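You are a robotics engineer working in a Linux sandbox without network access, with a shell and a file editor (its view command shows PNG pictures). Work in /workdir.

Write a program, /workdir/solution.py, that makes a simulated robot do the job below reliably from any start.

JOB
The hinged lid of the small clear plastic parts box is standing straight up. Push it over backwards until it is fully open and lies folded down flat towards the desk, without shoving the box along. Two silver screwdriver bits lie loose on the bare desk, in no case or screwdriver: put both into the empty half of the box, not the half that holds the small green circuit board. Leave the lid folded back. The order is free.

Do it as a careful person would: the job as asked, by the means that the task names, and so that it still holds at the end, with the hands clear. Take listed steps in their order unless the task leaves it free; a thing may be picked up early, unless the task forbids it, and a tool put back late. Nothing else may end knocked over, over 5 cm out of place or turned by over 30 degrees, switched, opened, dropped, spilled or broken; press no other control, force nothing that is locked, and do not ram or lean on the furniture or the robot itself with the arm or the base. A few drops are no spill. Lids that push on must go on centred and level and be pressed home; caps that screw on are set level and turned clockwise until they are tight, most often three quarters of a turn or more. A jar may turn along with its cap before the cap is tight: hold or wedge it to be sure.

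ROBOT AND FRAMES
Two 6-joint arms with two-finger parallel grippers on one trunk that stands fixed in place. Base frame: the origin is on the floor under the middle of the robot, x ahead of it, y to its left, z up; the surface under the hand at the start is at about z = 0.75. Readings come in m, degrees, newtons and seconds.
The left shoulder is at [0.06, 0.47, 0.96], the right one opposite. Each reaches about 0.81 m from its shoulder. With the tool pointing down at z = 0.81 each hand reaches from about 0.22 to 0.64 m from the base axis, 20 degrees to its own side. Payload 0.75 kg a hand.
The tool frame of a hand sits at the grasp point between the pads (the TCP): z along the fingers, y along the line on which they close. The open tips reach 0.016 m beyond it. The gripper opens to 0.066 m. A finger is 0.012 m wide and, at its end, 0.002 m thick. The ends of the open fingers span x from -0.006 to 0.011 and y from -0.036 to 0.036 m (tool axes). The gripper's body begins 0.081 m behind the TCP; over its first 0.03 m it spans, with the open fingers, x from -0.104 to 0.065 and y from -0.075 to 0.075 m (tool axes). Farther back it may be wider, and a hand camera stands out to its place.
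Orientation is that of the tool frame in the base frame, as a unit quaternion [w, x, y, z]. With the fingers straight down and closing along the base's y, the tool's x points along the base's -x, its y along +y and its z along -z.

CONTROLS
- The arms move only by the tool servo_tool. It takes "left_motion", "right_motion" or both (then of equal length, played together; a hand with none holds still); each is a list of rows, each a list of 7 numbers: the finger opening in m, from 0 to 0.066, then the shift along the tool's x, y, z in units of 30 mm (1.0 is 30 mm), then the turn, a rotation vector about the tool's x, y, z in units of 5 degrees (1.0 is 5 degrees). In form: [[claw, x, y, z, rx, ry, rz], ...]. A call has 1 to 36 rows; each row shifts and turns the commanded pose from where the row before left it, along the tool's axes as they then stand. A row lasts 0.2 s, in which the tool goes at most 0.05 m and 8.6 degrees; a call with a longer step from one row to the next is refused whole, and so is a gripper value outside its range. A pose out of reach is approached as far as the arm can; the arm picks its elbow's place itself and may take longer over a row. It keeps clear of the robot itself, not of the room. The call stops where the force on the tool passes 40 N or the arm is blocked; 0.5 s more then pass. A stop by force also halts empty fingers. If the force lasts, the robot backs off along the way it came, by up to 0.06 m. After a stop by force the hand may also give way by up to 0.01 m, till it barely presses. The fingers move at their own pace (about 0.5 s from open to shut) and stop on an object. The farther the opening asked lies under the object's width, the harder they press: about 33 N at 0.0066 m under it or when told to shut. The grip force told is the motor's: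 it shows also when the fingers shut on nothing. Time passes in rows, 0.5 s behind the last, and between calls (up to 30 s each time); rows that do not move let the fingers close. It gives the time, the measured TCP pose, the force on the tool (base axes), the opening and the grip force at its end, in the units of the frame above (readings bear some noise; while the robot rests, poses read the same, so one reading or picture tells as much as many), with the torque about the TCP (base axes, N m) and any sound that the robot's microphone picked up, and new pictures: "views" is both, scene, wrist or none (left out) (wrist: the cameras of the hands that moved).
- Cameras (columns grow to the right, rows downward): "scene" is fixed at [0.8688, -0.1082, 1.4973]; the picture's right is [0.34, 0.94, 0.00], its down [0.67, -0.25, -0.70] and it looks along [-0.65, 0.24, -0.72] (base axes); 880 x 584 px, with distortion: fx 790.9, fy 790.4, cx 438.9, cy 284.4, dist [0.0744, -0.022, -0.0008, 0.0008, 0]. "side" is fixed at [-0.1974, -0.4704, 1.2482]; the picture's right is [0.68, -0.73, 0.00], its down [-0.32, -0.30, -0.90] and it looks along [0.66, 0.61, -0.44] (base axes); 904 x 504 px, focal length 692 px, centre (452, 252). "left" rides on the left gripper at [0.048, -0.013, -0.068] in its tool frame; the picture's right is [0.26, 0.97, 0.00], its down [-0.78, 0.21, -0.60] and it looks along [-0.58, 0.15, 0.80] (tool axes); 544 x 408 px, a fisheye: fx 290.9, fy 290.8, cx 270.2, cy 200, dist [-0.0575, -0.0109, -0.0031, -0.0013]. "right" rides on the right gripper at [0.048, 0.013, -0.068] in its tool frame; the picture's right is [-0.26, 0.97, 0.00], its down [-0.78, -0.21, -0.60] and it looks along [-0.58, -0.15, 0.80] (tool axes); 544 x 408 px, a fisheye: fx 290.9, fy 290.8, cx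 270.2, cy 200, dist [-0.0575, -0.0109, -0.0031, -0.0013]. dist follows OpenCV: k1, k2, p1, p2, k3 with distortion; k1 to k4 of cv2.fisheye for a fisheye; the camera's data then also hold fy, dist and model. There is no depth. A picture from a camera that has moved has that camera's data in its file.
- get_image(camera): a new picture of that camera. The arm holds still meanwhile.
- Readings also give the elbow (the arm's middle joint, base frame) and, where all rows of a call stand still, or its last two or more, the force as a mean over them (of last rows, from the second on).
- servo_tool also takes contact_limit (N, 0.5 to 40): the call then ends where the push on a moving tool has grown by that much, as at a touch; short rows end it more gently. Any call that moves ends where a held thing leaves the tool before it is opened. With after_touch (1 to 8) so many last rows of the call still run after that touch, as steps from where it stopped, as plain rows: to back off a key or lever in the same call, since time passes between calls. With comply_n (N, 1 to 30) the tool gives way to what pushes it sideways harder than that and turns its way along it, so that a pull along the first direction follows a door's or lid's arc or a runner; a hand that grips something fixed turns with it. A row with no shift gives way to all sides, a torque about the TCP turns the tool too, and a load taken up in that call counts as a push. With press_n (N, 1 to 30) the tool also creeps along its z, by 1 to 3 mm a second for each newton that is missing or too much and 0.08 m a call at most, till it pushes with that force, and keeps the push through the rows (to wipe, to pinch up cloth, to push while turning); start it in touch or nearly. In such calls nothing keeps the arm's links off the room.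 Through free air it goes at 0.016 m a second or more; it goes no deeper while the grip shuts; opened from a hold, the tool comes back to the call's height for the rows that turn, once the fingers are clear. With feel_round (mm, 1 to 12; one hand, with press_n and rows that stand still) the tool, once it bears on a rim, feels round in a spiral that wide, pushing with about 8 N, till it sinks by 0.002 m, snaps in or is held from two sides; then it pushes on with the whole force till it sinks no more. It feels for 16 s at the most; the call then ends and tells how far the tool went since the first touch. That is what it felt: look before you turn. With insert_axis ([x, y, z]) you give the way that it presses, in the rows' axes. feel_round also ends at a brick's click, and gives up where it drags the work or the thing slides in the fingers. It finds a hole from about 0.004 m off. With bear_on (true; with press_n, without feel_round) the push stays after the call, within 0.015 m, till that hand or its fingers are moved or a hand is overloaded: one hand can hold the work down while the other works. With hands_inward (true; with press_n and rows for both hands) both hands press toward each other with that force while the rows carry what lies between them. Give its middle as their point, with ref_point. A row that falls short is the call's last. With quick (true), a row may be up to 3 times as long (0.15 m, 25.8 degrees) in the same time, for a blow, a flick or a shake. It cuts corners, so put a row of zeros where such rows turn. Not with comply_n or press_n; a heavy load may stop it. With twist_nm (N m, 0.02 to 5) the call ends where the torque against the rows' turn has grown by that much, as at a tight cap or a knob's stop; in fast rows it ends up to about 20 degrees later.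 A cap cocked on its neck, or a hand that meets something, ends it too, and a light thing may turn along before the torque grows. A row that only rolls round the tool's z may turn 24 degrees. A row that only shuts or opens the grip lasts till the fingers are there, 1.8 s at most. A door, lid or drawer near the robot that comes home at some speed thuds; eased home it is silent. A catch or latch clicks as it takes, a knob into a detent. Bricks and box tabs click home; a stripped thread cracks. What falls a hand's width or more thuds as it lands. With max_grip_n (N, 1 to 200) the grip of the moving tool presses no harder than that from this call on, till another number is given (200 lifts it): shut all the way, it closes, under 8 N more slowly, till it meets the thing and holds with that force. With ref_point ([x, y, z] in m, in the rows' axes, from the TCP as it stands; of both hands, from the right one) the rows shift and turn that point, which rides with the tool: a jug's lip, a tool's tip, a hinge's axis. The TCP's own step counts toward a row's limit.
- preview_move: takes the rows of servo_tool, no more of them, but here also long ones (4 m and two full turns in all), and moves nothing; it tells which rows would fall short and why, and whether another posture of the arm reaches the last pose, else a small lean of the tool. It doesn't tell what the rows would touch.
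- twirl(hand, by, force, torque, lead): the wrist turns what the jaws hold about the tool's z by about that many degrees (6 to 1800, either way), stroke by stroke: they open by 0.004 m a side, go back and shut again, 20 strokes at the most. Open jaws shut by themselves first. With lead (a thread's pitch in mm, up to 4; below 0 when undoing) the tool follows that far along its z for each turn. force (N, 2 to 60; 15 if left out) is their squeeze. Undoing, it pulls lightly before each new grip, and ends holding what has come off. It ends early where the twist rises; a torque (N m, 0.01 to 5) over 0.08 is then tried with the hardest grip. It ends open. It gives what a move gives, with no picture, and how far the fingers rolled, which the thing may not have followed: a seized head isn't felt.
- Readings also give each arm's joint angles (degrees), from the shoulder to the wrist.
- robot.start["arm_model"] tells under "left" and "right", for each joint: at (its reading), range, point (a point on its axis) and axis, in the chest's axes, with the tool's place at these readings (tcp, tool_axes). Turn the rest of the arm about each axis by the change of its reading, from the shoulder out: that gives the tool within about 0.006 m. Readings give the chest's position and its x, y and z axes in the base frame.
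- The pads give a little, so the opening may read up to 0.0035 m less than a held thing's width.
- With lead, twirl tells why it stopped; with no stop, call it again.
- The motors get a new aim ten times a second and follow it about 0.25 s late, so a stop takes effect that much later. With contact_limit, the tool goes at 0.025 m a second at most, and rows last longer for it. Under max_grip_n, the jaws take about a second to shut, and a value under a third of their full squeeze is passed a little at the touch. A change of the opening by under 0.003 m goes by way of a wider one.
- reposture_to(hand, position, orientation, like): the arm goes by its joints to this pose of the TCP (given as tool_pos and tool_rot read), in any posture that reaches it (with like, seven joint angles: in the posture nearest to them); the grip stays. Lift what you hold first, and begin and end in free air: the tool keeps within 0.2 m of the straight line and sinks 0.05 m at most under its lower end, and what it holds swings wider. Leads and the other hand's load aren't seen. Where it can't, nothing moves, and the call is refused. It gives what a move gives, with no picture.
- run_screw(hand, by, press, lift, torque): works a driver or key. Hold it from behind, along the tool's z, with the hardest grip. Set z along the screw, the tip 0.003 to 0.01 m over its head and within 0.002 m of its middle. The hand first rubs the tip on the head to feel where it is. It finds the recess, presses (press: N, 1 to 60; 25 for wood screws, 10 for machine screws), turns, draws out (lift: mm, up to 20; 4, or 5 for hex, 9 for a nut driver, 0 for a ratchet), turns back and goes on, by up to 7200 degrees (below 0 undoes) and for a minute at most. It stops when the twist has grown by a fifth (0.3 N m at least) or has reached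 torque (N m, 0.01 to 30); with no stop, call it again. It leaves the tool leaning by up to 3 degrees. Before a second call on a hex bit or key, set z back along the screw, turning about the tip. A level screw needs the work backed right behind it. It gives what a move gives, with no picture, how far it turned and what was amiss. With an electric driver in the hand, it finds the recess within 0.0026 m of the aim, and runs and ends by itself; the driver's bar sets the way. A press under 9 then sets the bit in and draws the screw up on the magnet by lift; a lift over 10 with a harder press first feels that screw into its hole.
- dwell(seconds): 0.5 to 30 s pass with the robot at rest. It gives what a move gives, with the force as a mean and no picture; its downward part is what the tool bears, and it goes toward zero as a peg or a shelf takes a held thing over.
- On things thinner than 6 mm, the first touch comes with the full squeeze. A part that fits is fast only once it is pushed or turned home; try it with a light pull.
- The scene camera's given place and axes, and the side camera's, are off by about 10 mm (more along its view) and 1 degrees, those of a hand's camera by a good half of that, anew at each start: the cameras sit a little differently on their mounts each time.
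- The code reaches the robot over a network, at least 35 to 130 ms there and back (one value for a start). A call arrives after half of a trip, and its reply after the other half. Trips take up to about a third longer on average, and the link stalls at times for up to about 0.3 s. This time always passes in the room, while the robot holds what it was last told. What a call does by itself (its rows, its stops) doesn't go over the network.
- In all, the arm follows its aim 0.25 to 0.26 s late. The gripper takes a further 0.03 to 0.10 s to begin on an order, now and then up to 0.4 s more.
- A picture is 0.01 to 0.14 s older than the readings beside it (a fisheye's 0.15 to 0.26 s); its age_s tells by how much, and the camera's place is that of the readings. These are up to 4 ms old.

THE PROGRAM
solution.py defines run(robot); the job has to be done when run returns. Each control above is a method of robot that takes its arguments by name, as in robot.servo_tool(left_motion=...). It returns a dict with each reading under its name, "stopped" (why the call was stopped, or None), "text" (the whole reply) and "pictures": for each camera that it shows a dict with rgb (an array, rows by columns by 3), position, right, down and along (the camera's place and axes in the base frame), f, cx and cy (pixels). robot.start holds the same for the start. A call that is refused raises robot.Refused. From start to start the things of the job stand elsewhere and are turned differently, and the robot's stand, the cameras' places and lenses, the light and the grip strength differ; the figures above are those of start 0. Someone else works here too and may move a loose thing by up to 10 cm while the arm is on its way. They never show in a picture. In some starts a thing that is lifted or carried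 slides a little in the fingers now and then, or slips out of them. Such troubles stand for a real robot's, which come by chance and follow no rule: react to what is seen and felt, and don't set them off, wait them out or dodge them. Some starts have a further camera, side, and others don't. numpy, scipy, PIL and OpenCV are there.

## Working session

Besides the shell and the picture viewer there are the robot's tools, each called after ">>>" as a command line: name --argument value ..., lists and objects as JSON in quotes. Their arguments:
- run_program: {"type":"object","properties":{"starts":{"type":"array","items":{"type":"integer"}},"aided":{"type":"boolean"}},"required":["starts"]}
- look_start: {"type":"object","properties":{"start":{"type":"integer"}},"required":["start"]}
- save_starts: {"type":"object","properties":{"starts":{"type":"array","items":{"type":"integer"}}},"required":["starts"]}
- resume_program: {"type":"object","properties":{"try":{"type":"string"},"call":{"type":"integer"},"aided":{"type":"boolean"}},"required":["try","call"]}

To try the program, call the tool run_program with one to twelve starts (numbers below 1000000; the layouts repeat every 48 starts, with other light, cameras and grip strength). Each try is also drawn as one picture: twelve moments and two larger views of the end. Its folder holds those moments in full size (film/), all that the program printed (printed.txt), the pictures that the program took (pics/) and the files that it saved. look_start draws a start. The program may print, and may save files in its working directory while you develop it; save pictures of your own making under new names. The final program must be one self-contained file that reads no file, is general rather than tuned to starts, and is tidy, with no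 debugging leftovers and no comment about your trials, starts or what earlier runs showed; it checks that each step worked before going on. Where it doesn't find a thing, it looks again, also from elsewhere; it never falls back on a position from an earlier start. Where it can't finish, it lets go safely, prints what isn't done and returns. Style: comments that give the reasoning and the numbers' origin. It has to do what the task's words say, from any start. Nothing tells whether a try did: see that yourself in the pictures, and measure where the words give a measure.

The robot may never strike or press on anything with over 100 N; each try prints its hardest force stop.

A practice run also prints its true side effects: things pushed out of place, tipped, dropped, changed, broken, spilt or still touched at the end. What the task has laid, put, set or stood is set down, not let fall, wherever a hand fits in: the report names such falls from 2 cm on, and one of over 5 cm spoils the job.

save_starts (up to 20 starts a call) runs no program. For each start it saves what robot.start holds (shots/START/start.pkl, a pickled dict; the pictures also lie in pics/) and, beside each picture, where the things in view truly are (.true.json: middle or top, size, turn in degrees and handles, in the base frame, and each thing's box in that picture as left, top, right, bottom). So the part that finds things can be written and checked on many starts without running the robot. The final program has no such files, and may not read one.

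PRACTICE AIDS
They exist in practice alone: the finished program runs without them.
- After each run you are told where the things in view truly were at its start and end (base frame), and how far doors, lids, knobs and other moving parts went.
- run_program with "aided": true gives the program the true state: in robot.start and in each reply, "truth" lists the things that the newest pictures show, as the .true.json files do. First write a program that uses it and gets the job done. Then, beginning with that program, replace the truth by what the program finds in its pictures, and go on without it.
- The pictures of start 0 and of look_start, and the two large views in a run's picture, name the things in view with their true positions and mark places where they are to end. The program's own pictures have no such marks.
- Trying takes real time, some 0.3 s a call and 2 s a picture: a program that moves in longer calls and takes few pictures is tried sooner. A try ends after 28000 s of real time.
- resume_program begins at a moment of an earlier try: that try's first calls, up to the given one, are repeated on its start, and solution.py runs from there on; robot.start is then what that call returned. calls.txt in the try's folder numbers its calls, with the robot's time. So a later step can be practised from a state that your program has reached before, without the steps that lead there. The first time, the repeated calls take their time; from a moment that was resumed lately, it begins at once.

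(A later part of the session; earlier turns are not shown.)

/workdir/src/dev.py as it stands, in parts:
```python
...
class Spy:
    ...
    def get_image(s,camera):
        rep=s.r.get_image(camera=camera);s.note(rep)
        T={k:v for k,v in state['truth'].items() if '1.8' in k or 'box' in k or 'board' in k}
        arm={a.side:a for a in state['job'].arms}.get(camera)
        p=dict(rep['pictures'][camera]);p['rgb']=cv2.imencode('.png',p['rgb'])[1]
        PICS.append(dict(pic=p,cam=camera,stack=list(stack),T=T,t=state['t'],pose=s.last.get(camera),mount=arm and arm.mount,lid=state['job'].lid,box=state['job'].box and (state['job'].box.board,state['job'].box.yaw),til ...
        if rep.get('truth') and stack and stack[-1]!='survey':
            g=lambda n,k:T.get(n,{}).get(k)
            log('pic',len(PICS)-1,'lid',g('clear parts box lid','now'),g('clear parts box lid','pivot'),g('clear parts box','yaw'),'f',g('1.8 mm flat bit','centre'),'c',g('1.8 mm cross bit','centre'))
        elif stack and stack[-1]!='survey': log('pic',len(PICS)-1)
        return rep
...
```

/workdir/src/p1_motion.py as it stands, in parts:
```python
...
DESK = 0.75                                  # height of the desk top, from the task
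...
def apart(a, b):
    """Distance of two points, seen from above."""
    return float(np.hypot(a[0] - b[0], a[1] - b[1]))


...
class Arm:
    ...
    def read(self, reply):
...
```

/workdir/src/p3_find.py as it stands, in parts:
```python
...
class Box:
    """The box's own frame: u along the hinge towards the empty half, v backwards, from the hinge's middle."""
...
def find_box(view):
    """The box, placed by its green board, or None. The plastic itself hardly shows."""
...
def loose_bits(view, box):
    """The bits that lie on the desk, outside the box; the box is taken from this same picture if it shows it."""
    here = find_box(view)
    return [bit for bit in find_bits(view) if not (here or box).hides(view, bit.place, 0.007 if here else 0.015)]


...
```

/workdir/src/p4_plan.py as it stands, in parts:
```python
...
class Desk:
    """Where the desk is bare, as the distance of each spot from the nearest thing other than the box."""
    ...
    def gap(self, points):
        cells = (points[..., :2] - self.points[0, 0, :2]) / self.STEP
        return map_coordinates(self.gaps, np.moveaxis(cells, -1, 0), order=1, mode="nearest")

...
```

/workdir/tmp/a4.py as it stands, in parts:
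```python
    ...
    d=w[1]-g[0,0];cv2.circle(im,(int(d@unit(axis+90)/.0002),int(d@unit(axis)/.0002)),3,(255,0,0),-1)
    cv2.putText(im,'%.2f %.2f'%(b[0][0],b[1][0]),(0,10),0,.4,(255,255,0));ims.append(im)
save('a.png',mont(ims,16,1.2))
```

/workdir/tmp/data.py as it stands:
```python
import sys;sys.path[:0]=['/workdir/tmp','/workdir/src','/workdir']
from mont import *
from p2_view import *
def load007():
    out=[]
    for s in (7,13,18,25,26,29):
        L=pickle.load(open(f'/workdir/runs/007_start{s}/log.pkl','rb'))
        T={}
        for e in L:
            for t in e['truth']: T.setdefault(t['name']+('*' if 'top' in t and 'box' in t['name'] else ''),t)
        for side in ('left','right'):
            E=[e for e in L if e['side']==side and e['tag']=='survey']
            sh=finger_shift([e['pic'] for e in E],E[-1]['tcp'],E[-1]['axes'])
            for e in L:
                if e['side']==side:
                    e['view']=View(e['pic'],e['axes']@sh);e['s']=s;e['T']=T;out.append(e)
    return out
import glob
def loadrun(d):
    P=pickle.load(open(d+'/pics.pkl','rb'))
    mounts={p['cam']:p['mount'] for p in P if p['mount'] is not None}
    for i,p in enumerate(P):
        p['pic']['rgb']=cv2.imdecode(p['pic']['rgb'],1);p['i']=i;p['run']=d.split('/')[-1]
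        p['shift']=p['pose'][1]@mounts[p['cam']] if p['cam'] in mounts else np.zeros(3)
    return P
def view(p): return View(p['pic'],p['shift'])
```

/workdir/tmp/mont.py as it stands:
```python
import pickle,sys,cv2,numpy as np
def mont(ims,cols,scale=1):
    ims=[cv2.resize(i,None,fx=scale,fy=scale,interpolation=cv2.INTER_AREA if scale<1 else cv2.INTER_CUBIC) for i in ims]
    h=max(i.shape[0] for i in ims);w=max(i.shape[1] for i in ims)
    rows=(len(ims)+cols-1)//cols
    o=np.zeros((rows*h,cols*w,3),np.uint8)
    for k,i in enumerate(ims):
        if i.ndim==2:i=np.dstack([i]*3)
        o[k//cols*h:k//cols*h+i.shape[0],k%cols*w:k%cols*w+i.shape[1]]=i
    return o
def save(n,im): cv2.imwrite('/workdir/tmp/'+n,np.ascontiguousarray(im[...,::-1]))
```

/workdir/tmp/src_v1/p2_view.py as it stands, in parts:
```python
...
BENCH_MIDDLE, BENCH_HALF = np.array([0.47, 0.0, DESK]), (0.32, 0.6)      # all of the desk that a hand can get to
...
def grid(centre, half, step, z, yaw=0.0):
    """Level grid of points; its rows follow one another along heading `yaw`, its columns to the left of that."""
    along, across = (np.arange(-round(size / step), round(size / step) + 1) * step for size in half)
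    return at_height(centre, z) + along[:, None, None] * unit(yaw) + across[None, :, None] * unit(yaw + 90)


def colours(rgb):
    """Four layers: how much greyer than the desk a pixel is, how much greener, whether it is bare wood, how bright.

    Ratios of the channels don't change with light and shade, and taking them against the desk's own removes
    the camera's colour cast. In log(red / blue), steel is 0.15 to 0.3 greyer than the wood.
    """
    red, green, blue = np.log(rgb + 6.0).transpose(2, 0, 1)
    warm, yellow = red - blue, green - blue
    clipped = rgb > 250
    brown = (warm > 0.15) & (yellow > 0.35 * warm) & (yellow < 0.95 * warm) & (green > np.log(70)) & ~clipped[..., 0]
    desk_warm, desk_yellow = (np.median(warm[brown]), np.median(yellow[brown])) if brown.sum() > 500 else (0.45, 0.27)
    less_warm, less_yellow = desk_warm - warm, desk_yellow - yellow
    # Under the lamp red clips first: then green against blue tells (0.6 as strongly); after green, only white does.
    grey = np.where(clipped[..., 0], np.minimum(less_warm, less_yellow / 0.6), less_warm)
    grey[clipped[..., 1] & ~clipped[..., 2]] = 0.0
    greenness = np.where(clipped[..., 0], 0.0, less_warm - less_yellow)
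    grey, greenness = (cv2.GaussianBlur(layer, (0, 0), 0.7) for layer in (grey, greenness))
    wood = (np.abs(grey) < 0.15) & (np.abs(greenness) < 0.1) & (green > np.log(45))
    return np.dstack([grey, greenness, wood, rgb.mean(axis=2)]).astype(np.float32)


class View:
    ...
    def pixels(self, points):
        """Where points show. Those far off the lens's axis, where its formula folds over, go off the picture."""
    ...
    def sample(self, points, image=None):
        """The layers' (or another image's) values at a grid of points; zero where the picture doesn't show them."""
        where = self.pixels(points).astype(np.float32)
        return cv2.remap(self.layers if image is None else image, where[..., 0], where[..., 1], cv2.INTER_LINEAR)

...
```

```bash
cd /workdir; grep -v ' \. ' runs/014_start37/dev.txt | sed 's/lid 170.0 \[[^]]*\] [-0-9.]* //' | cut -c1-150 | sed -n '151,420p' | grep -v 'bits_near  '
```

```text
 246.5    > lower right 0.746
 252.2  > deliver  right
 252.2   < plan_place Pose([0.3249 -0.1686 0.7560] yaw-90 lean[-8. -0.] c0.5)
 252.2   > put_in_box  right Pose([0.3249 -0.1686 0.7560] yaw-90 lean[-8. -0.] c0.5)
 252.2    > carry  right Pose([0.3349 -0.1716 0.7920] yaw-90 lean[-8. -0.] c0.5)
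 255.8    pic 55 f [0.334, -0.172, 0.795] c [0.506, 0.204, 0.752]
 255.8    < plan_place Pose([0.3217 -0.1715 0.7560] yaw-90 lean[-8. -0.] c0.5)
 255.8    > set_down  right Pose([0.3217 -0.1715 0.7560] yaw-90 lean[-8. -0.] c0.5)
 259.4     > lower right 0.747
 268.6    > look_inside  right
 272.0     pic 56 f [0.321, -0.168, 0.754] c [0.506, 0.204, 0.752]
 272.0    <inside [[0.3519 -0.1931 0.7540], [0.3243 -0.1744 0.7540]]
 272.0  > fetch  Bit([0.5090 0.2093] ax85 q0.17)
 281.9    pic 57 f [0.321, -0.168, 0.754] c [0.506, 0.204, 0.752]
 281.9   < bits_near [Bit([0.5100 0.2078] ax85 q0.17)]
 281.9   > pick  left Bit([0.5100 0.2078] ax85 q0.17)
 281.9    < plan_grasp Pose([0.5100 0.2078 0.7500] yaw-95 lean[-4.  0.] c1.3)
 287.6     pic 58 f [0.321, -0.168, 0.754] c [0.506, 0.204, 0.752]
 287.6    < bits_near [Bit([0.5076 0.2084] ax84 q0.16)]
 289.4    pic 59 f [0.321, -0.168, 0.754] c [0.506, 0.204, 0.752]
 289.4    < trace_bit [Bit([0.5067 0.2073] ax84 q0.90), -1.163]
 290.9    pic 60 f [0.321, -0.168, 0.754] c [0.506, 0.204, 0.752]
 290.9    < trace_bit [Bit([0.5062 0.2068] ax84 q0.89), -1.376]
 290.9    > straddle  left Bit([0.5062 0.2068] ax84 q0.89) Pose([0.5100 0.2078 0.7500] yaw-95 lean[-4.  0.] c1.3) -0.004
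 293.4     > lower left 0.742
 299.5     pic 61 f [0.321, -0.168, 0.754] c [0.506, 0.204, 0.752]
 299.5     < trace_bit [Bit([0.5060 0.2059] ax84 q0.89), -1.370]
 300.8    > lower left 0.748
 306.2  > deliver  left
 306.2   < plan_place None
 306.2   > lay_aside  left
 306.2    < plan_stopover Pose([0.4400 -0.0200 0.7530] yaw-130 lean[ -6. -26.] c4.4)
 306.2    > carry  left Pose([0.4400 -0.0200 0.7530] yaw-130 lean[ -6. -26.] c4.4)
 310.4    > set_down  left Pose([0.4400 -0.0200 0.7530] yaw-130 lean[ -6. -26.] c4.4)
 313.2     > lower left 0.744
 325.0  > fetch  Bit([0.4400 -0.0200] ax230 q1.00)
 337.7    pic 62 f [0.321, -0.168, 0.754] c [0.441, -0.016, 0.752]
 337.7   < bits_near [Bit([0.4452 -0.0287] ax-135 q0.03)]
 337.7   > pick  right Bit([0.4452 -0.0287] ax-135 q0.03)
 337.7    < plan_grasp Pose([0.4452 -0.0287 0.7500] yaw-165 lean[-1.  4.] c3.4)
 346.0     pic 63 f [0.321, -0.168, 0.754] c [0.441, -0.016, 0.752]
 346.0    < bits_near []
 347.5    pic 64 f [0.321, -0.168, 0.754] c [0.441, -0.016, 0.752]
 347.5    < trace_bit [Bit([0.4483 -0.0247] ax-138 q0.89), 0.349]
 349.1    pic 65 f [0.321, -0.168, 0.754] c [0.441, -0.016, 0.752]
 349.1    < trace_bit [Bit([0.4483 -0.0247] ax-138 q0.90), -0.262]
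 349.1    > straddle  right Bit([0.4483 -0.0247] ax-138 q0.90) Pose([0.4452 -0.0287 0.7500] yaw-165 lean[-1.  4.] c3.4) 0.001
 351.4     > lower right 0.742
 355.4     pic 66 f [0.321, -0.168, 0.754] c [0.441, -0.016, 0.752]
 355.4     < trace_bit [Bit([0.4543 -0.0243] ax-141 q0.70), -0.147]
 356.8    > lower right 0.761
 367.4   ! pick Trouble('the fingers missed the bit')
 367.4  > fetch  Bit([0.4452 -0.0287] ax-135 q0.03)
 376.2    pic 67 f [0.321, -0.168, 0.754] c [0.441, -0.017, 0.752]
 376.2   < bits_near [Bit([0.4453 -0.0299] ax-136 q0.07)]
 376.2   > pick  right Bit([0.4453 -0.0299] ax-136 q0.07)
 376.2    < plan_grasp Pose([0.4453 -0.0299 0.7500] yaw14 lean[5. 1.] c3.8)
 380.9     pic 68 f [0.321, -0.168, 0.754] c [0.441, -0.017, 0.752]
 380.9    < bits_near []
 382.6    pic 69 f [0.321, -0.168, 0.754] c [0.441, -0.017, 0.752]
 382.6    < trace_bit [Bit([0.4459 -0.0270] ax-133 q0.71), 1.740]
 384.2    pic 70 f [0.321, -0.168, 0.754] c [0.441, -0.017, 0.752]
 384.2    < trace_bit [Bit([0.4460 -0.0265] ax-133 q0.68), 1.507]
 384.2    > straddle  right Bit([0.4460 -0.0265] ax-133 q0.68) Pose([0.4453 -0.0299 0.7500] yaw14 lean[5. 1.] c3.8) 0.004
 386.3     > lower right 0.742
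 389.3     pic 71 f [0.321, -0.168, 0.754] c [0.441, -0.017, 0.752]
 389.3     < trace_bit [Bit([0.4382 -0.0265] ax-130 q0.70), 1.354]
 393.2     > lower right 0.742
 396.3     pic 72 f [0.321, -0.168, 0.754] c [0.441, -0.017, 0.752]
 396.3     < trace_bit [Bit([0.4365 -0.0274] ax-130 q0.68), 2.054]
 397.6    > lower right 0.762
 403.6   ! pick Trouble('the fingers missed the bit')
 403.6  > fetch  Bit([0.4453 -0.0299] ax-136 q0.07)
 408.8    pic 73 f [0.321, -0.168, 0.754] c [0.441, -0.017, 0.752]
 408.8   < bits_near []
 408.8  > fetch  Bit([0.4344 -0.3034] ax154 q0.10)
 412.2    pic 74 f [0.321, -0.168, 0.754] c [0.441, -0.017, 0.752]
 412.2   < bits_near []
 412.2  > fetch  Bit([0.6199 0.3734] ax146 q0.06)
 418.2    pic 75 f [0.321, -0.168, 0.754] c [0.441, -0.017, 0.752]
 418.2   < bits_near []
 418.2  > fetch  Bit([0.4655 0.0790] ax120 q0.04)
 426.2    pic 76 f [0.321, -0.168, 0.754] c [0.441, -0.017, 0.752]
 426.2   < bits_near [Bit([0.4761 0.0682] ax120 q0.05), Bit([0.4584 0.1241] ax66 q0.04)]
 426.2   > pick  right Bit([0.4761 0.0682] ax120 q0.05)
 426.2    < plan_grasp Pose([0.4761 0.0682 0.7500] yaw-105 lean[ 5. 35.] c18.3)
 434.7     pic 77 f [0.321, -0.168, 0.754] c [0.441, -0.017, 0.752]
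 434.7    < bits_near []
 436.4    pic 78 f [0.321, -0.168, 0.754] c [0.441, -0.017, 0.752]
 436.4    < trace_bit [Bit([0.4804 0.0768] ax117 q0.62), 0.032]
 437.9    pic 79 f [0.321, -0.168, 0.754] c [0.441, -0.017, 0.752]
 437.9    < trace_bit [None, 0.000]
 437.9   ! pick Trouble('the bit is no longer where it was')
 437.9  > fetch  Bit([0.4761 0.0682] ax120 q0.05)
 447.7    pic 80 f [0.321, -0.168, 0.754] c [0.441, -0.017, 0.752]
 447.7   < bits_near [Bit([0.4655 0.1654] ax162 q0.04), Bit([0.4761 0.0672] ax115 q0.03)]
 447.7   > pick  right Bit([0.4761 0.0672] ax115 q0.03)
 447.7    < plan_grasp Pose([0.4761 0.0672 0.7500] yaw85 lean[ 7. 35.] c14.9)
 451.9     pic 81 f [0.321, -0.168, 0.754] c [0.441, -0.017, 0.752]
 451.9    < bits_near []
 453.4    pic 82 f [0.321, -0.168, 0.754] c [0.441, -0.017, 0.752]
 453.4    < trace_bit [None, 0.000]
 453.4   ! pick Trouble('the bit is no longer where it was')
 453.4  > fetch  Bit([0.4761 0.0672] ax115 q0.03)
 458.4    pic 83 f [0.321, -0.168, 0.754] c [0.441, -0.017, 0.752]
 458.4   < bits_near [Bit([0.4641 0.1659] ax161 q0.02)]
 458.4  > fetch  Bit([0.4584 0.1241] ax66 q0.04)
 466.4    pic 84 f [0.321, -0.168, 0.754] c [0.441, -0.017, 0.752]
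 466.4   < bits_near []
 466.4  > fetch  Bit([0.5877 0.3677] ax96 q0.04)
 469.4    pic 85 f [0.321, -0.168, 0.754] c [0.441, -0.017, 0.752]
 469.4   < bits_near [Bit([0.6182 0.3662] ax180 q0.08)]
 469.4   > pick  left Bit([0.6182 0.3662] ax180 q0.08)
 469.4    < plan_grasp Pose([0.6182 0.3662 0.7500] yaw-165 lean[34.  9.] c29.8)
 477.6     pic 86 f [0.321, -0.168, 0.754] c [0.441, -0.017, 0.752]
 477.6    < bits_near []
 479.4    pic 87 f [0.321, -0.168, 0.754] c [0.441, -0.017, 0.752]
 479.4    < trace_bit [None, 0.000]
 479.4   ! pick Trouble('the bit is no longer where it was')
 479.4  > fetch  Bit([0.6182 0.3662] ax180 q0.08)
 488.2    pic 88 f [0.321, -0.168, 0.754] c [0.441, -0.017, 0.752]
 488.2   < bits_near []
 488.2  > fetch  Bit([0.4696 0.1884] ax163 q0.03)
 490.9    pic 89 f [0.321, -0.168, 0.754] c [0.441, -0.017, 0.752]
 490.9   < bits_near []
 490.9  > survey 
 531.0  <survey Box([0.3608 -0.2044] -180) [Bit([0.6275 0.3705] ax178 q0.05), Bit([0.4645 0.0718] ax118 q0.04)] ['[0.0084 0.0030 -0.0037]', '[0.0011 -
 531.0  > fetch  Bit([0.6275 0.3705] ax178 q0.05)
 539.7    pic 106 f [0.321, -0.168, 0.754] c [0.441, -0.017, 0.752]
 539.7   < bits_near [Bit([0.6201 0.3652] ax179 q0.07)]
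 539.7   > pick  left Bit([0.6201 0.3652] ax179 q0.07)
 539.7    < plan_grasp Pose([0.6201 0.3652 0.7500] yaw-151 lean[29. 21.] c20.1)
 547.6     pic 107 f [0.321, -0.168, 0.754] c [0.441, -0.017, 0.752]
 547.6    < bits_near []
 549.2    pic 108 f [0.321, -0.168, 0.754] c [0.441, -0.017, 0.752]
 549.2    < trace_bit [Bit([0.6207 0.3575] ax179 q0.72), 2.977]
 550.7    pic 109 f [0.321, -0.168, 0.754] c [0.441, -0.017, 0.752]
 550.7    < trace_bit [Bit([0.6207 0.3570] ax179 q0.73), 2.867]
 550.7    > straddle  left Bit([0.6207 0.3570] ax179 q0.73) Pose([0.6201 0.3652 0.7500] yaw-151 lean[29. 21.] c20.1) 0.004
 553.1     > lower left 0.742
 557.1     pic 110 f [0.321, -0.168, 0.754] c [0.441, -0.017, 0.752]
 557.1     < trace_bit [Bit([0.6197 0.3570] ax179 q0.71), 3.078]
 561.0     > lower left 0.742
 562.0     pic 111 f [0.321, -0.168, 0.754] c [0.441, -0.017, 0.752]
 562.0     < trace_bit [Bit([0.6207 0.3565] ax179 q0.68), 3.153]
 566.0     > lower left 0.742
 571.0     pic 112 f [0.321, -0.168, 0.754] c [0.441, -0.017, 0.752]
 571.0     < trace_bit [Bit([0.6207 0.3570] ax179 q0.72), 2.629]
 576.9    > lower left 0.754
 584.4   ! pick Trouble('the fingers missed the bit')
 584.4  > fetch  Bit([0.6201 0.3652] ax179 q0.07)
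 592.8    pic 113 f [0.321, -0.168, 0.754] c [0.441, -0.017, 0.752]
 592.8   < bits_near []
 592.8  > fetch  Bit([0.4645 0.0718] ax118 q0.04)
 600.8    pic 114 f [0.321, -0.168, 0.754] c [0.441, -0.017, 0.752]
 600.8   < bits_near [Bit([0.4580 0.0716] ax113 q0.04), Bit([0.4638 0.1668] ax162 q0.03)]
 600.8   > pick  right Bit([0.4580 0.0716] ax113 q0.04)
 600.8    < plan_grasp Pose([0.4580 0.0716 0.7500] yaw83 lean[ 8. 29.] c43.6)
 604.8     pic 115 f [0.321, -0.168, 0.754] c [0.441, -0.017, 0.752]
 604.8    < bits_near []
 606.5    pic 116 f [0.321, -0.168, 0.754] c [0.441, -0.017, 0.752]
 606.5    < trace_bit [None, 0.000]
 606.5   ! pick Trouble('the bit is no longer where it was')
 606.5  > fetch  Bit([0.4580 0.0716] ax113 q0.04)
 611.2    pic 117 f [0.321, -0.168, 0.754] c [0.441, -0.017, 0.752]
 611.2   < bits_near []
 611.2  > fetch  Bit([0.4638 0.1668] ax162 q0.03)
 619.0    pic 118 f [0.321, -0.168, 0.754] c [0.441, -0.017, 0.752]
 619.0   < bits_near []
```

```bash
cd /workdir; sed -n '/^ 337.7    pic 62/,/^ 403.6  > fetch/p' runs/014_start37/dev.txt | grep ' \. ' | cut -c1-110 | head -60; cat > tmp/b1.py <<'E'
from data import *
P=loadrun('/workdir/runs/014_start37')
save('a.png',mont([P[i]['pic']['rgb'] for i in (62,63,65,66,69,71)],3))
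save('b.png',mont([P[i]['pic']['rgb'] for i in (18,24,76,78,106,110)],3))
E
cd tmp; python b1.py
```

```text
 344.0    . r [0.4473 -0.0295 0.8865] w0.0297 g0 [19.8, 23.8, 1.7]  
 346.0    . r [0.4444 -0.0280 0.8239] w0.0297 g0 [5.6, 4.9, 6.4]  
 347.5    . r [0.4443 -0.0295 0.7950] w0.0297 g0 [-18.5, -21.8, 2.0]  
 349.1    . r [0.4475 -0.0259 0.7717] w0.0297 g0 [-3.5, -4.7, 4.1]  
 351.4     . r [0.4505 -0.0217 0.7618] w0.0258 g0 [16.0, 15.2, 10.6]  
 352.4      . r [0.4505 -0.0216 0.7617] w0.0257 g0 [13.9, 12.6, 12.3]  
 353.4      . r [0.4507 -0.0215 0.7618] w0.0256 g0 [-1.5, -3.2, 12.2]  
 354.4      . r [0.4507 -0.0215 0.7618] w0.0256 g0 [-4.4, -7.2, 13.0]  
 355.4      . r [0.4508 -0.0215 0.7618] w0.0256 g0 [-4.8, -6.5, 15.2]  
 356.8    . r [0.4487 -0.0159 0.7629] w0.0096 g8 [-6.4, -3.3, 13.4]  
 357.8     . r [0.4487 -0.0159 0.7629] w0.0096 g9 [-12.2, -11.1, 15.4]  
 358.8     . r [0.4488 -0.0158 0.7628] w0.0096 g8 [-12.4, -11.9, 17.1]  
 364.6    . r [0.4495 -0.0157 0.7627] w0.0091 g19 [1.1, 0.1, 19.0]  
 366.1    . r [0.4490 -0.0175 0.7880] w0.0032 g0 [8.0, 10.9, -6.5]  
 367.4    . r [0.4490 -0.0176 0.7888] w0.0123 g0 [13.7, 15.6, -5.0]  
 370.2   . r [0.4483 -0.0193 0.8832] w0.0123 g0 [22.0, 24.0, 2.0]  
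 376.2   . r [0.4404 -0.0371 0.8830] w0.0660 g0 [4.0, 4.2, 2.3]  
 378.9    . r [0.4428 -0.0310 0.8850] w0.0299 g0 [19.6, 21.0, 1.6]  
 380.9    . r [0.4437 -0.0308 0.8262] w0.0299 g0 [6.2, 8.6, 4.7]  
 382.6    . r [0.4450 -0.0297 0.7947] w0.0299 g0 [-2.6, -2.1, 4.7]  
 384.2    . r [0.4444 -0.0305 0.7694] w0.0299 g0 [-19.0, -22.6, 2.6]  
 386.3     . r [0.4452 -0.0292 0.7640] w0.0263 g0 [10.7, 11.0, 15.6]  
 387.3      . r [0.4458 -0.0284 0.7642] w0.0262 g0 [6.4, 5.0, 15.3]  
 388.3      . r [0.4459 -0.0283 0.7641] w0.0261 g0 [10.7, 11.6, 16.1]  
 389.3      . r [0.4462 -0.0279 0.7641] w0.0260 g0 [6.1, 6.5, 19.1]  
 390.6     . r [0.4462 -0.0279 0.7641] w0.0266 g0 [-5.1, -7.4, 8.0]  
 393.2     . r [0.4373 -0.0310 0.7643] w0.0263 g0 [-2.2, -4.4, 13.5]  
 394.2      . r [0.4374 -0.0308 0.7643] w0.0264 g0 [-5.6, -9.0, 15.5]  
 395.3      . r [0.4376 -0.0306 0.7643] w0.0263 g0 [-9.2, -12.1, 16.5]  
 396.3      . r [0.4377 -0.0305 0.7643] w0.0259 g0 [-12.1, -17.6, 18.7]  
 397.6    . r [0.4357 -0.0240 0.7645] w0.0080 g0 [-12.3, -14.7, 14.9]  
 398.6     . r [0.4357 -0.0240 0.7645] w0.0080 g0 [-6.1, -6.8, 16.5]  
 399.6     . r [0.4358 -0.0239 0.7645] w0.0074 g0 [-6.8, -7.0, 19.7]  
 401.0    . r [0.4357 -0.0218 0.7644] w0.0034 g4 [-5.9, -5.0, 18.6]  
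 402.6    . r [0.4312 -0.0302 0.7788] w0.0022 g0 [-3.7, -3.4, -8.3]  
 403.6    . r [0.4318 -0.0304 0.7795] w0.0124 g0 [0.6, 1.0, -7.6]  
```

View /workdir/tmp/a.png

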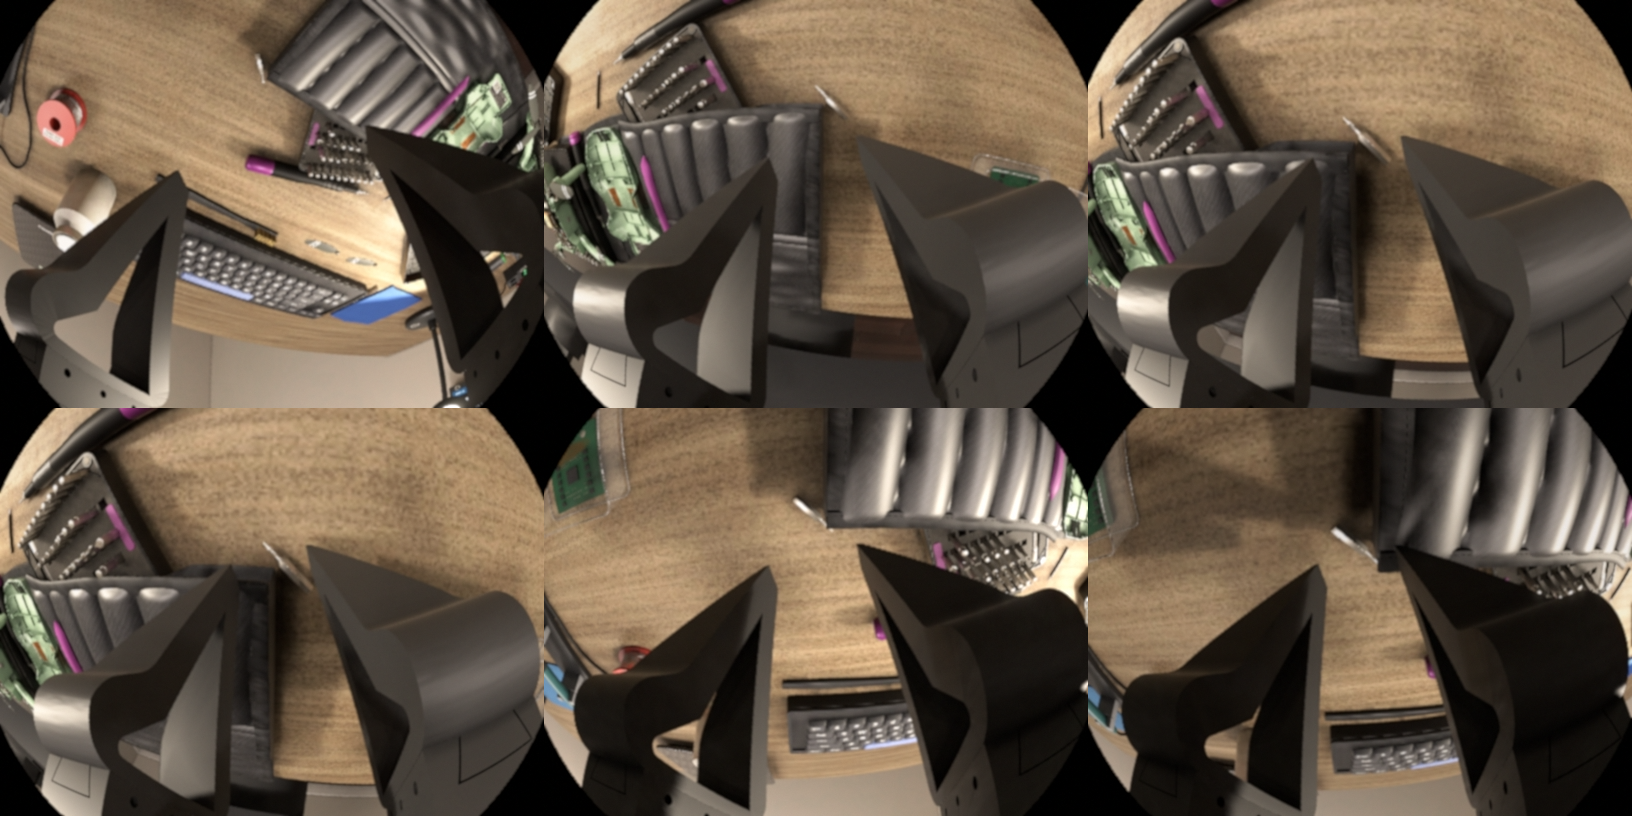

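View /workdir/tmp/b.png

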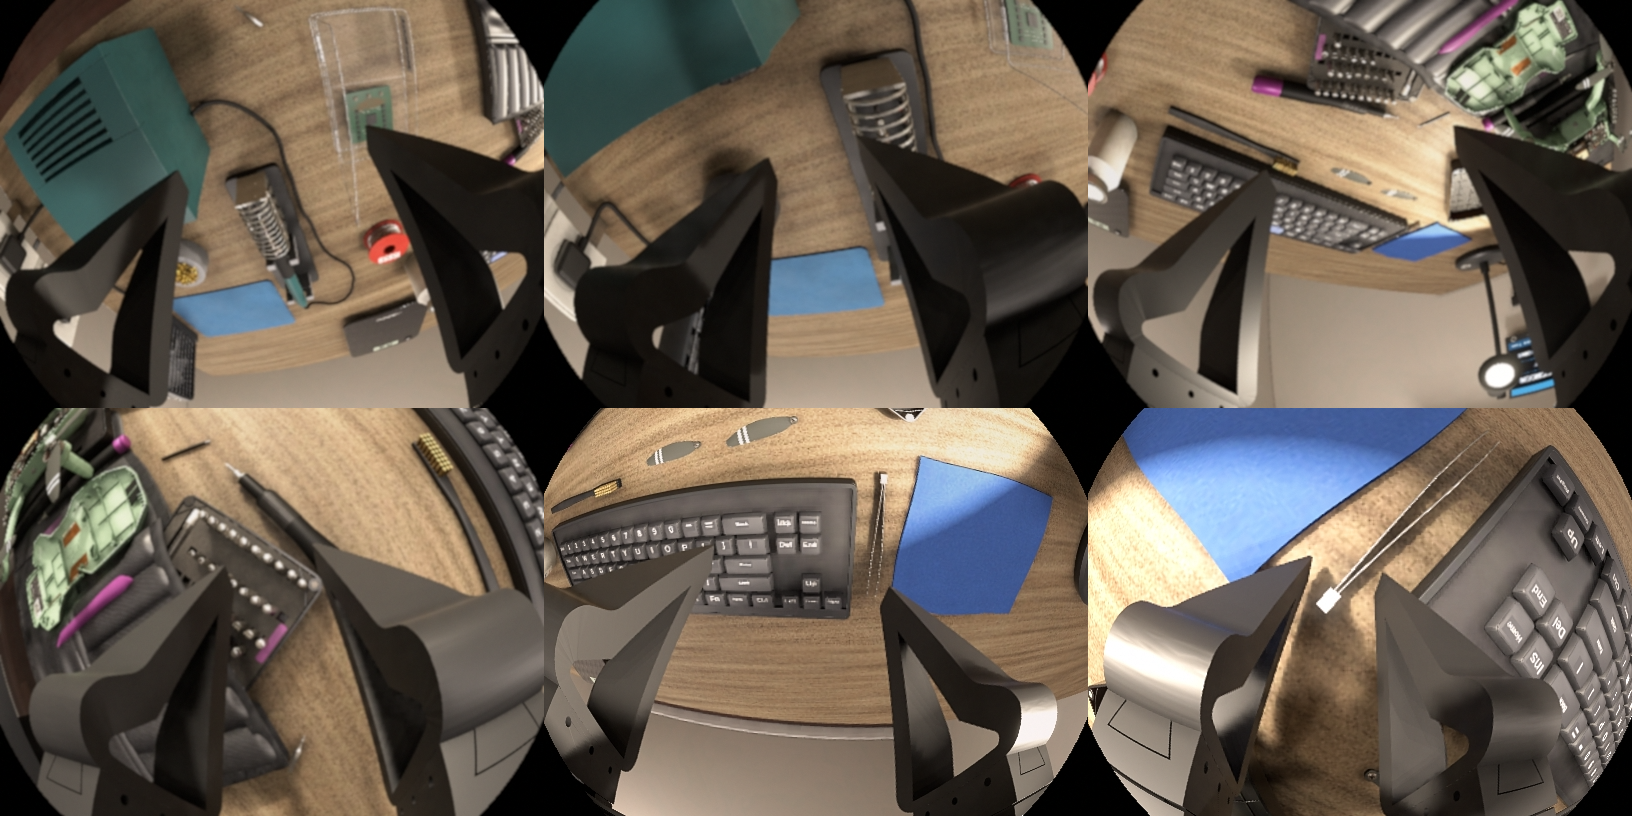

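```bash
cd /workdir/tmp; cat > b2.py <<'E'
from data import *
from p4_plan import *
import sys
out=[]
for r in ('014_start37','014_start29'):
    P=loadrun('/workdir/runs/'+r)
    V=[view(p) for p in P[:16]]
    box=Box(*P[16]['box'])
    d=Desk(V,box)
    pts=grid(BENCH_MIDDLE,BENCH_HALF,0.001,DESK)
    # mosaic from the nearest-to-axis view
    best=np.full(pts.shape[:2],9.0);im=np.zeros(pts.shape[:2]+(3,),np.float32)
    for v in V:
        px=v.pixels(pts);ok=(px[...,1]>0)&(px[...,1]<125)&(px[...,0]>60)&(px[...,0]<484)
        dd=np.where(ok,np.linalg.norm(pts-v.place,axis=-1),9.0)
        m=dd<best;best[m]=dd[m];im[m]=v.sample(pts,v.rgb)[m]
    g=d.gap(pts)
    im=im.astype(np.uint8)
    im[np.abs(g)<0.0008]=(255,0,0);im[np.abs(g-0.03)<0.0005]=(255,255,0);im[np.abs(g-0.06)<0.0005]=(0,255,0)
    out.append(im[::-1,::-1][60:600,100:1100])
save('a.png',mont(out,1))
E
python b2.py
```

```text
(no output)
```

View /workdir/tmp/a.png

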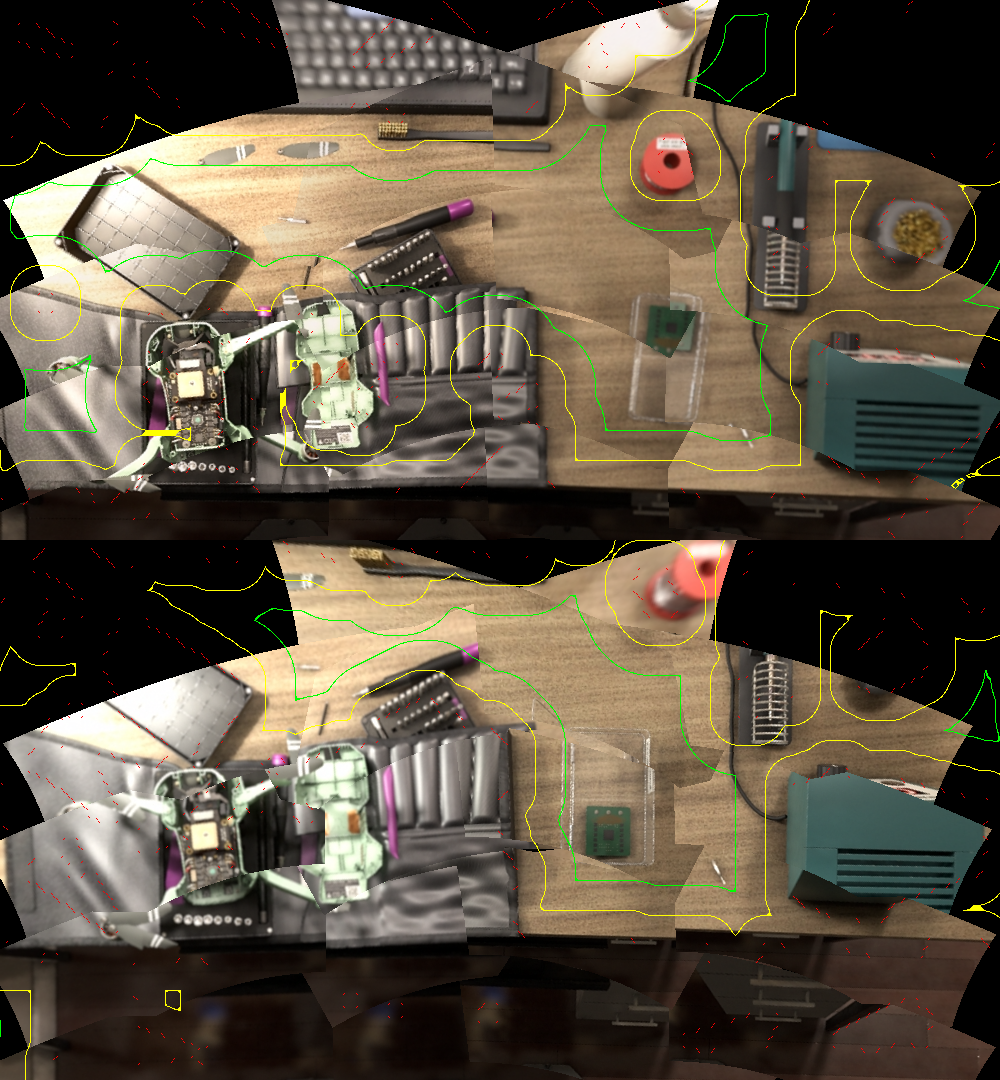

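```bash
cd /workdir/tmp; cat > b3.py <<'E'
from data import *
P=loadrun('/workdir/runs/014_start37')
ims=[]
for i in (1,4,5,6,13,14):
    v=view(P[i]);L=v.layers
    g=np.clip(L[...,0]*400+128,0,255).astype(np.uint8)
    w=P[i]['pic']['rgb'].copy();w[L[...,2]>0.5]=(w[L[...,2]>0.5]*0.5+np.array([0,0,127])).astype(np.uint8)
    ims+=[P[i]['pic']['rgb'],g,w]
save('a.png',mont(ims,6,0.6))
E
python b3.py
```

```text
(no output)
```

View /workdir/tmp/a.png

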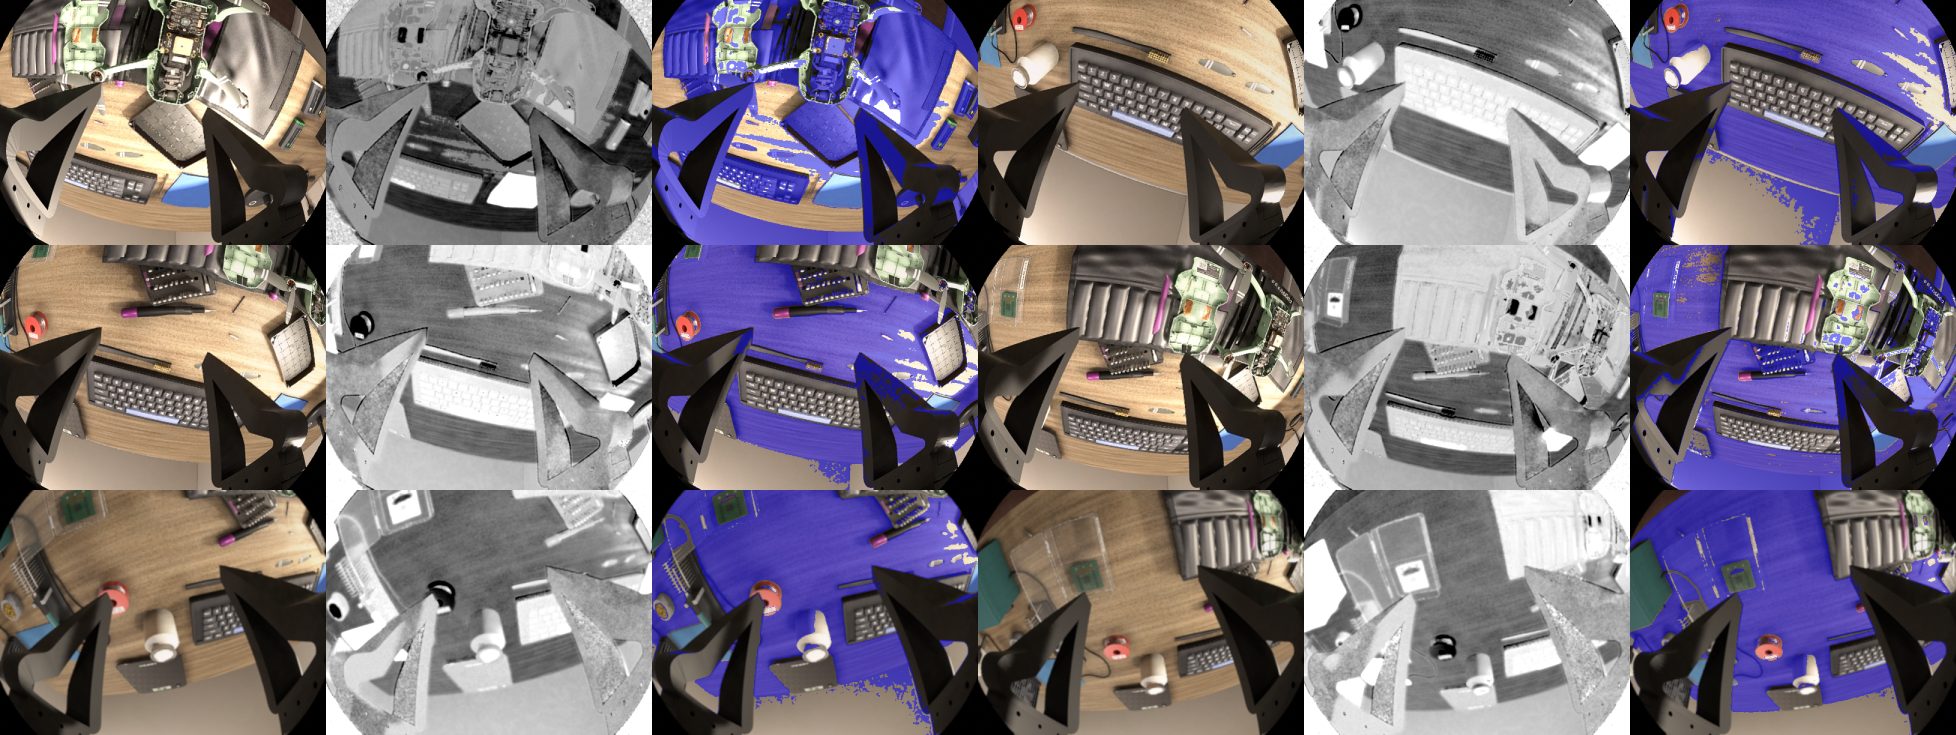

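```bash
cd /workdir/tmp; cat > b4.py <<'E'
from data import *
import glob
np.set_printoptions(linewidth=200,precision=2,suppress=True)
def est(rgb):
    red, green, blue = np.log(rgb + 6.0).transpose(2, 0, 1)
    warm, yellow = red - blue, green - blue
    brown = (warm > 0.15) & (yellow > 0.35 * warm) & (yellow < 0.95 * warm) & (green > np.log(70)) & ~(rgb[..., 0]>250)
    w=warm[brown]
    hi=np.percentile(w,85)
    sel=brown&(np.abs(warm-hi)<0.12)
    return np.median(w),hi,np.median(warm[sel]),np.median(yellow[sel]),brown.mean()
for d in sorted(glob.glob('/workdir/runs/014*')+glob.glob('/workdir/runs/009*')):
    P=loadrun(d)
    for cam in ('left','right'):
        E=np.array([est(p['pic']['rgb'].astype(np.float32)) for p in P if p['cam']==cam])
        print(d[-11:],cam,len(E),'med',np.percentile(E[:,0],[0,10,50,100]),'new',np.percentile(E[:,2],[0,10,50,100]),'yel',np.percentile(E[:,3],[0,50,100]),'share',E[:,4].min().round(2))
E
python b4.py
```

```text
/009_start1 left 27 med [0.26 0.28 0.31 0.33] new [0.27 0.3  0.32 0.34] yel [0.16 0.2  0.22] share 0.1
/009_start1 right 48 med [0.31 0.32 0.36 0.38] new [0.33 0.37 0.38 0.39] yel [0.19 0.22 0.22] share 0.21
/009_start2 left 13 med [0.28 0.32 0.36 0.42] new [0.36 0.38 0.39 0.44] yel [0.21 0.24 0.28] share 0.27
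/009_start2 right 28 med [0.34 0.35 0.37 0.39] new [0.37 0.38 0.39 0.4 ] yel [0.21 0.23 0.24] share 0.29
009_start25 left 19 med [0.25 0.31 0.38 0.45] new [0.36 0.38 0.4  0.48] yel [0.19 0.22 0.27] share 0.28
009_start25 right 26 med [0.26 0.27 0.28 0.31] new [0.26 0.27 0.28 0.31] yel [0.16 0.18 0.2 ] share 0.2
009_start29 left 67 med [0.26 0.27 0.33 0.39] new [0.4  0.4  0.42 0.45] yel [0.23 0.24 0.25] share 0.17
009_start29 right 99 med [0.38 0.39 0.41 0.46] new [0.42 0.43 0.44 0.46] yel [0.25 0.26 0.28] share 0.24
009_start37 left 36 med [0.22 0.23 0.34 0.43] new [0.45 0.45 0.46 0.47] yel [0.26 0.26 0.27] share 0.29
009_start37 right 92 med [0.35 0.39 0.43 0.47] new [0.44 0.44 0.46 0.48] yel [0.25 0.27 0.28] share 0.3
/009_start7 left 43 med [0.25 0.28 0.35 0.43] new [0.35 0.35 0.37 0.44] yel [0.21 0.22 0.28] share 0.18
/009_start7 right 68 med [0.29 0.3  0.31 0.35] new [0.31 0.31 0.32 0.36] yel [0.2  0.2  0.23] share 0.16
014_start29 left 13 med [0.26 0.29 0.36 0.39] new [0.38 0.39 0.41 0.44] yel [0.23 0.24 0.25] share 0.17
014_start29 right 29 med [0.36 0.4  0.41 0.46] new [0.43 0.43 0.44 0.46] yel [0.25 0.26 0.28] share 0.25
014_start37 left 37 med [0.23 0.25 0.39 0.46] new [0.44 0.45 0.46 0.48] yel [0.25 0.26 0.28] share 0.29
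014_start37 right 82 med [0.24 0.26 0.42 0.46] new [0.42 0.44 0.45 0.47] yel [0.24 0.26 0.28] share 0.33
/014_start7 left 16 med [0.25 0.3  0.35 0.42] new [0.32 0.35 0.38 0.45] yel [0.19 0.23 0.28] share 0.18
/014_start7 right 22 med [0.3  0.3  0.31 0.33] new [0.31 0.31 0.32 0.35] yel [0.2  0.2  0.23] share 0.24
```

```bash
cd /workdir; python - <<'E'
import re
p='src/p2_view.py';s=open(p).read()
old=s[s.index("    desk_warm, desk_yellow ="):s.index("    less_warm, less_yellow")]
new='''    if brown.sum() > 500:                    # lamplight makes grey things brown too, but the wood is the warmest
        brown &= np.abs(warm - np.percentile(warm[brown], 85)) < 0.12
    desk_warm, desk_yellow = (np.median(warm[brown]), np.median(yellow[brown])) if brown.sum() > 500 else (0.4, 0.24)
'''
s=s.replace(old,new).replace("(np.abs(grey) < 0.15)","(np.abs(grey) < 0.12)")
open(p,'w').write(s)
E
cd tmp; cat > b5.py <<'E'
from data import *
from p4_plan import *
import glob,pickle
rows=[]
for d in sorted(glob.glob('/workdir/runs/014*')+glob.glob('/workdir/runs/009*')):
    P=loadrun(d)
    for p in P:
        if p['cam']=='scene':continue
        v=view(p)
        tr=[np.array(p['T'][n]['centre']) for n in ('1.8 mm flat bit','1.8 mm cross bit') if n in p['T']]
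        bx=next((q['box'] for q in P[p['i']:] if q.get('box')),None)
        if bx is None: continue
        for b in loose_bits(v,Box(*bx)):
            dist=min([apart(b.place,t) for t in tr]+[9])
            h=v.place[2]-DESK
            true=dist<0.008+0.1*np.linalg.norm(b.place-v.place)
            c=v.pixels(b.place).round().astype(int)
            im=np.pad(p['pic']['rgb'],((40,40),(40,40),(0,0)))[c[1]:c[1]+80,c[0]:c[0]+80]
            rows.append(dict(run=p['run'],i=p['i'],b=b,true=true,im=im,h=h,stack=p['stack'][-2:],c=c,rng=np.linalg.norm(b.place-v.place)))
pickle.dump([dict(r,b=tuple(r['b'])) for r in rows],open('b5.pkl','wb'))
F=[r for r in rows if not r['true']];T=[r for r in rows if r['true']]
print(len(F),len(T))
print('true q',np.percentile([r['b'].quality for r in T],[0,5,10,25,50]).round(2))
print('false q',np.percentile([r['b'].quality for r in F],[50,75,90,100]).round(2))
F.sort(key=lambda r:-r['b'].quality)
ims=[]
for r in F[:96]:
    im=cv2.resize(r['im'],None,fx=1.6,fy=1.6);cv2.putText(im,'%.2f %.2f'%(r['b'].quality,r['rng']),(2,12),0,0.42,(0,255,0),1);cv2.putText(im,'%s %d'%(r['run'].replace('start',''),r['i']),(2,124),0,0.42,(0,255,0),1);ims.append(im)
save('a.png',mont(ims,12))
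E
time python b5.py
```

```text
26 68
true q [0.02 0.04 0.08 0.11 0.15]
false q [0.07 0.08 0.12 0.18]
real	0m21.937s
user	0m18.405s
sys	0m1.056s
```

View /workdir/tmp/a.png

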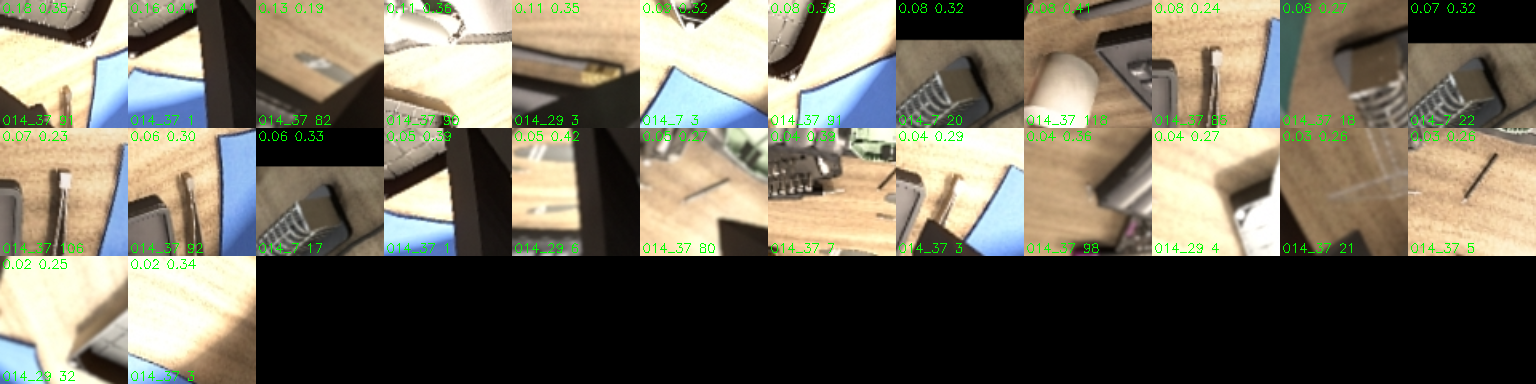

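```bash
cd /workdir/tmp; cat > b2.py <<'E'
from data import *
from p4_plan import *
import sys
out=[]
for r in sys.argv[1:]:
    P=loadrun('/workdir/runs/'+r)
    V=[view(p) for p in P if p['stack'][-1]=='survey' and p['cam']!='scene'][:16]
    box=next(b for v in V[::-1] if (b:=find_box(v)))
    d=Desk(V,box)
    pts=grid(BENCH_MIDDLE,BENCH_HALF,0.001,DESK)
    best=np.full(pts.shape[:2],9.0);im=np.zeros(pts.shape[:2]+(3,),np.float32)
    for v in V:
        px=v.pixels(pts);ok=(px[...,1]>0)&(px[...,1]<125)&(px[...,0]>60)&(px[...,0]<484)
        dd=np.where(ok,np.linalg.norm(pts-v.place,axis=-1),9.0)
        m=dd<best;best[m]=dd[m];im[m]=v.sample(pts,v.rgb)[m]
    g=d.gap(pts)
    im[g<0]=im[g<0]*0.5+np.array([110,0,0])
    im=im.astype(np.uint8)
    im[np.abs(g-0.03)<0.0005]=(255,255,0);im[np.abs(g-0.06)<0.0005]=(0,255,0)
    out.append(im[::-1,::-1][90:540,130:1070])
save('a.png',mont(out,2,0.85))
E
python b2.py 014_start37 014_start29 014_start7 009_start1 009_start2 009_start25
```

```text
(no output)
```

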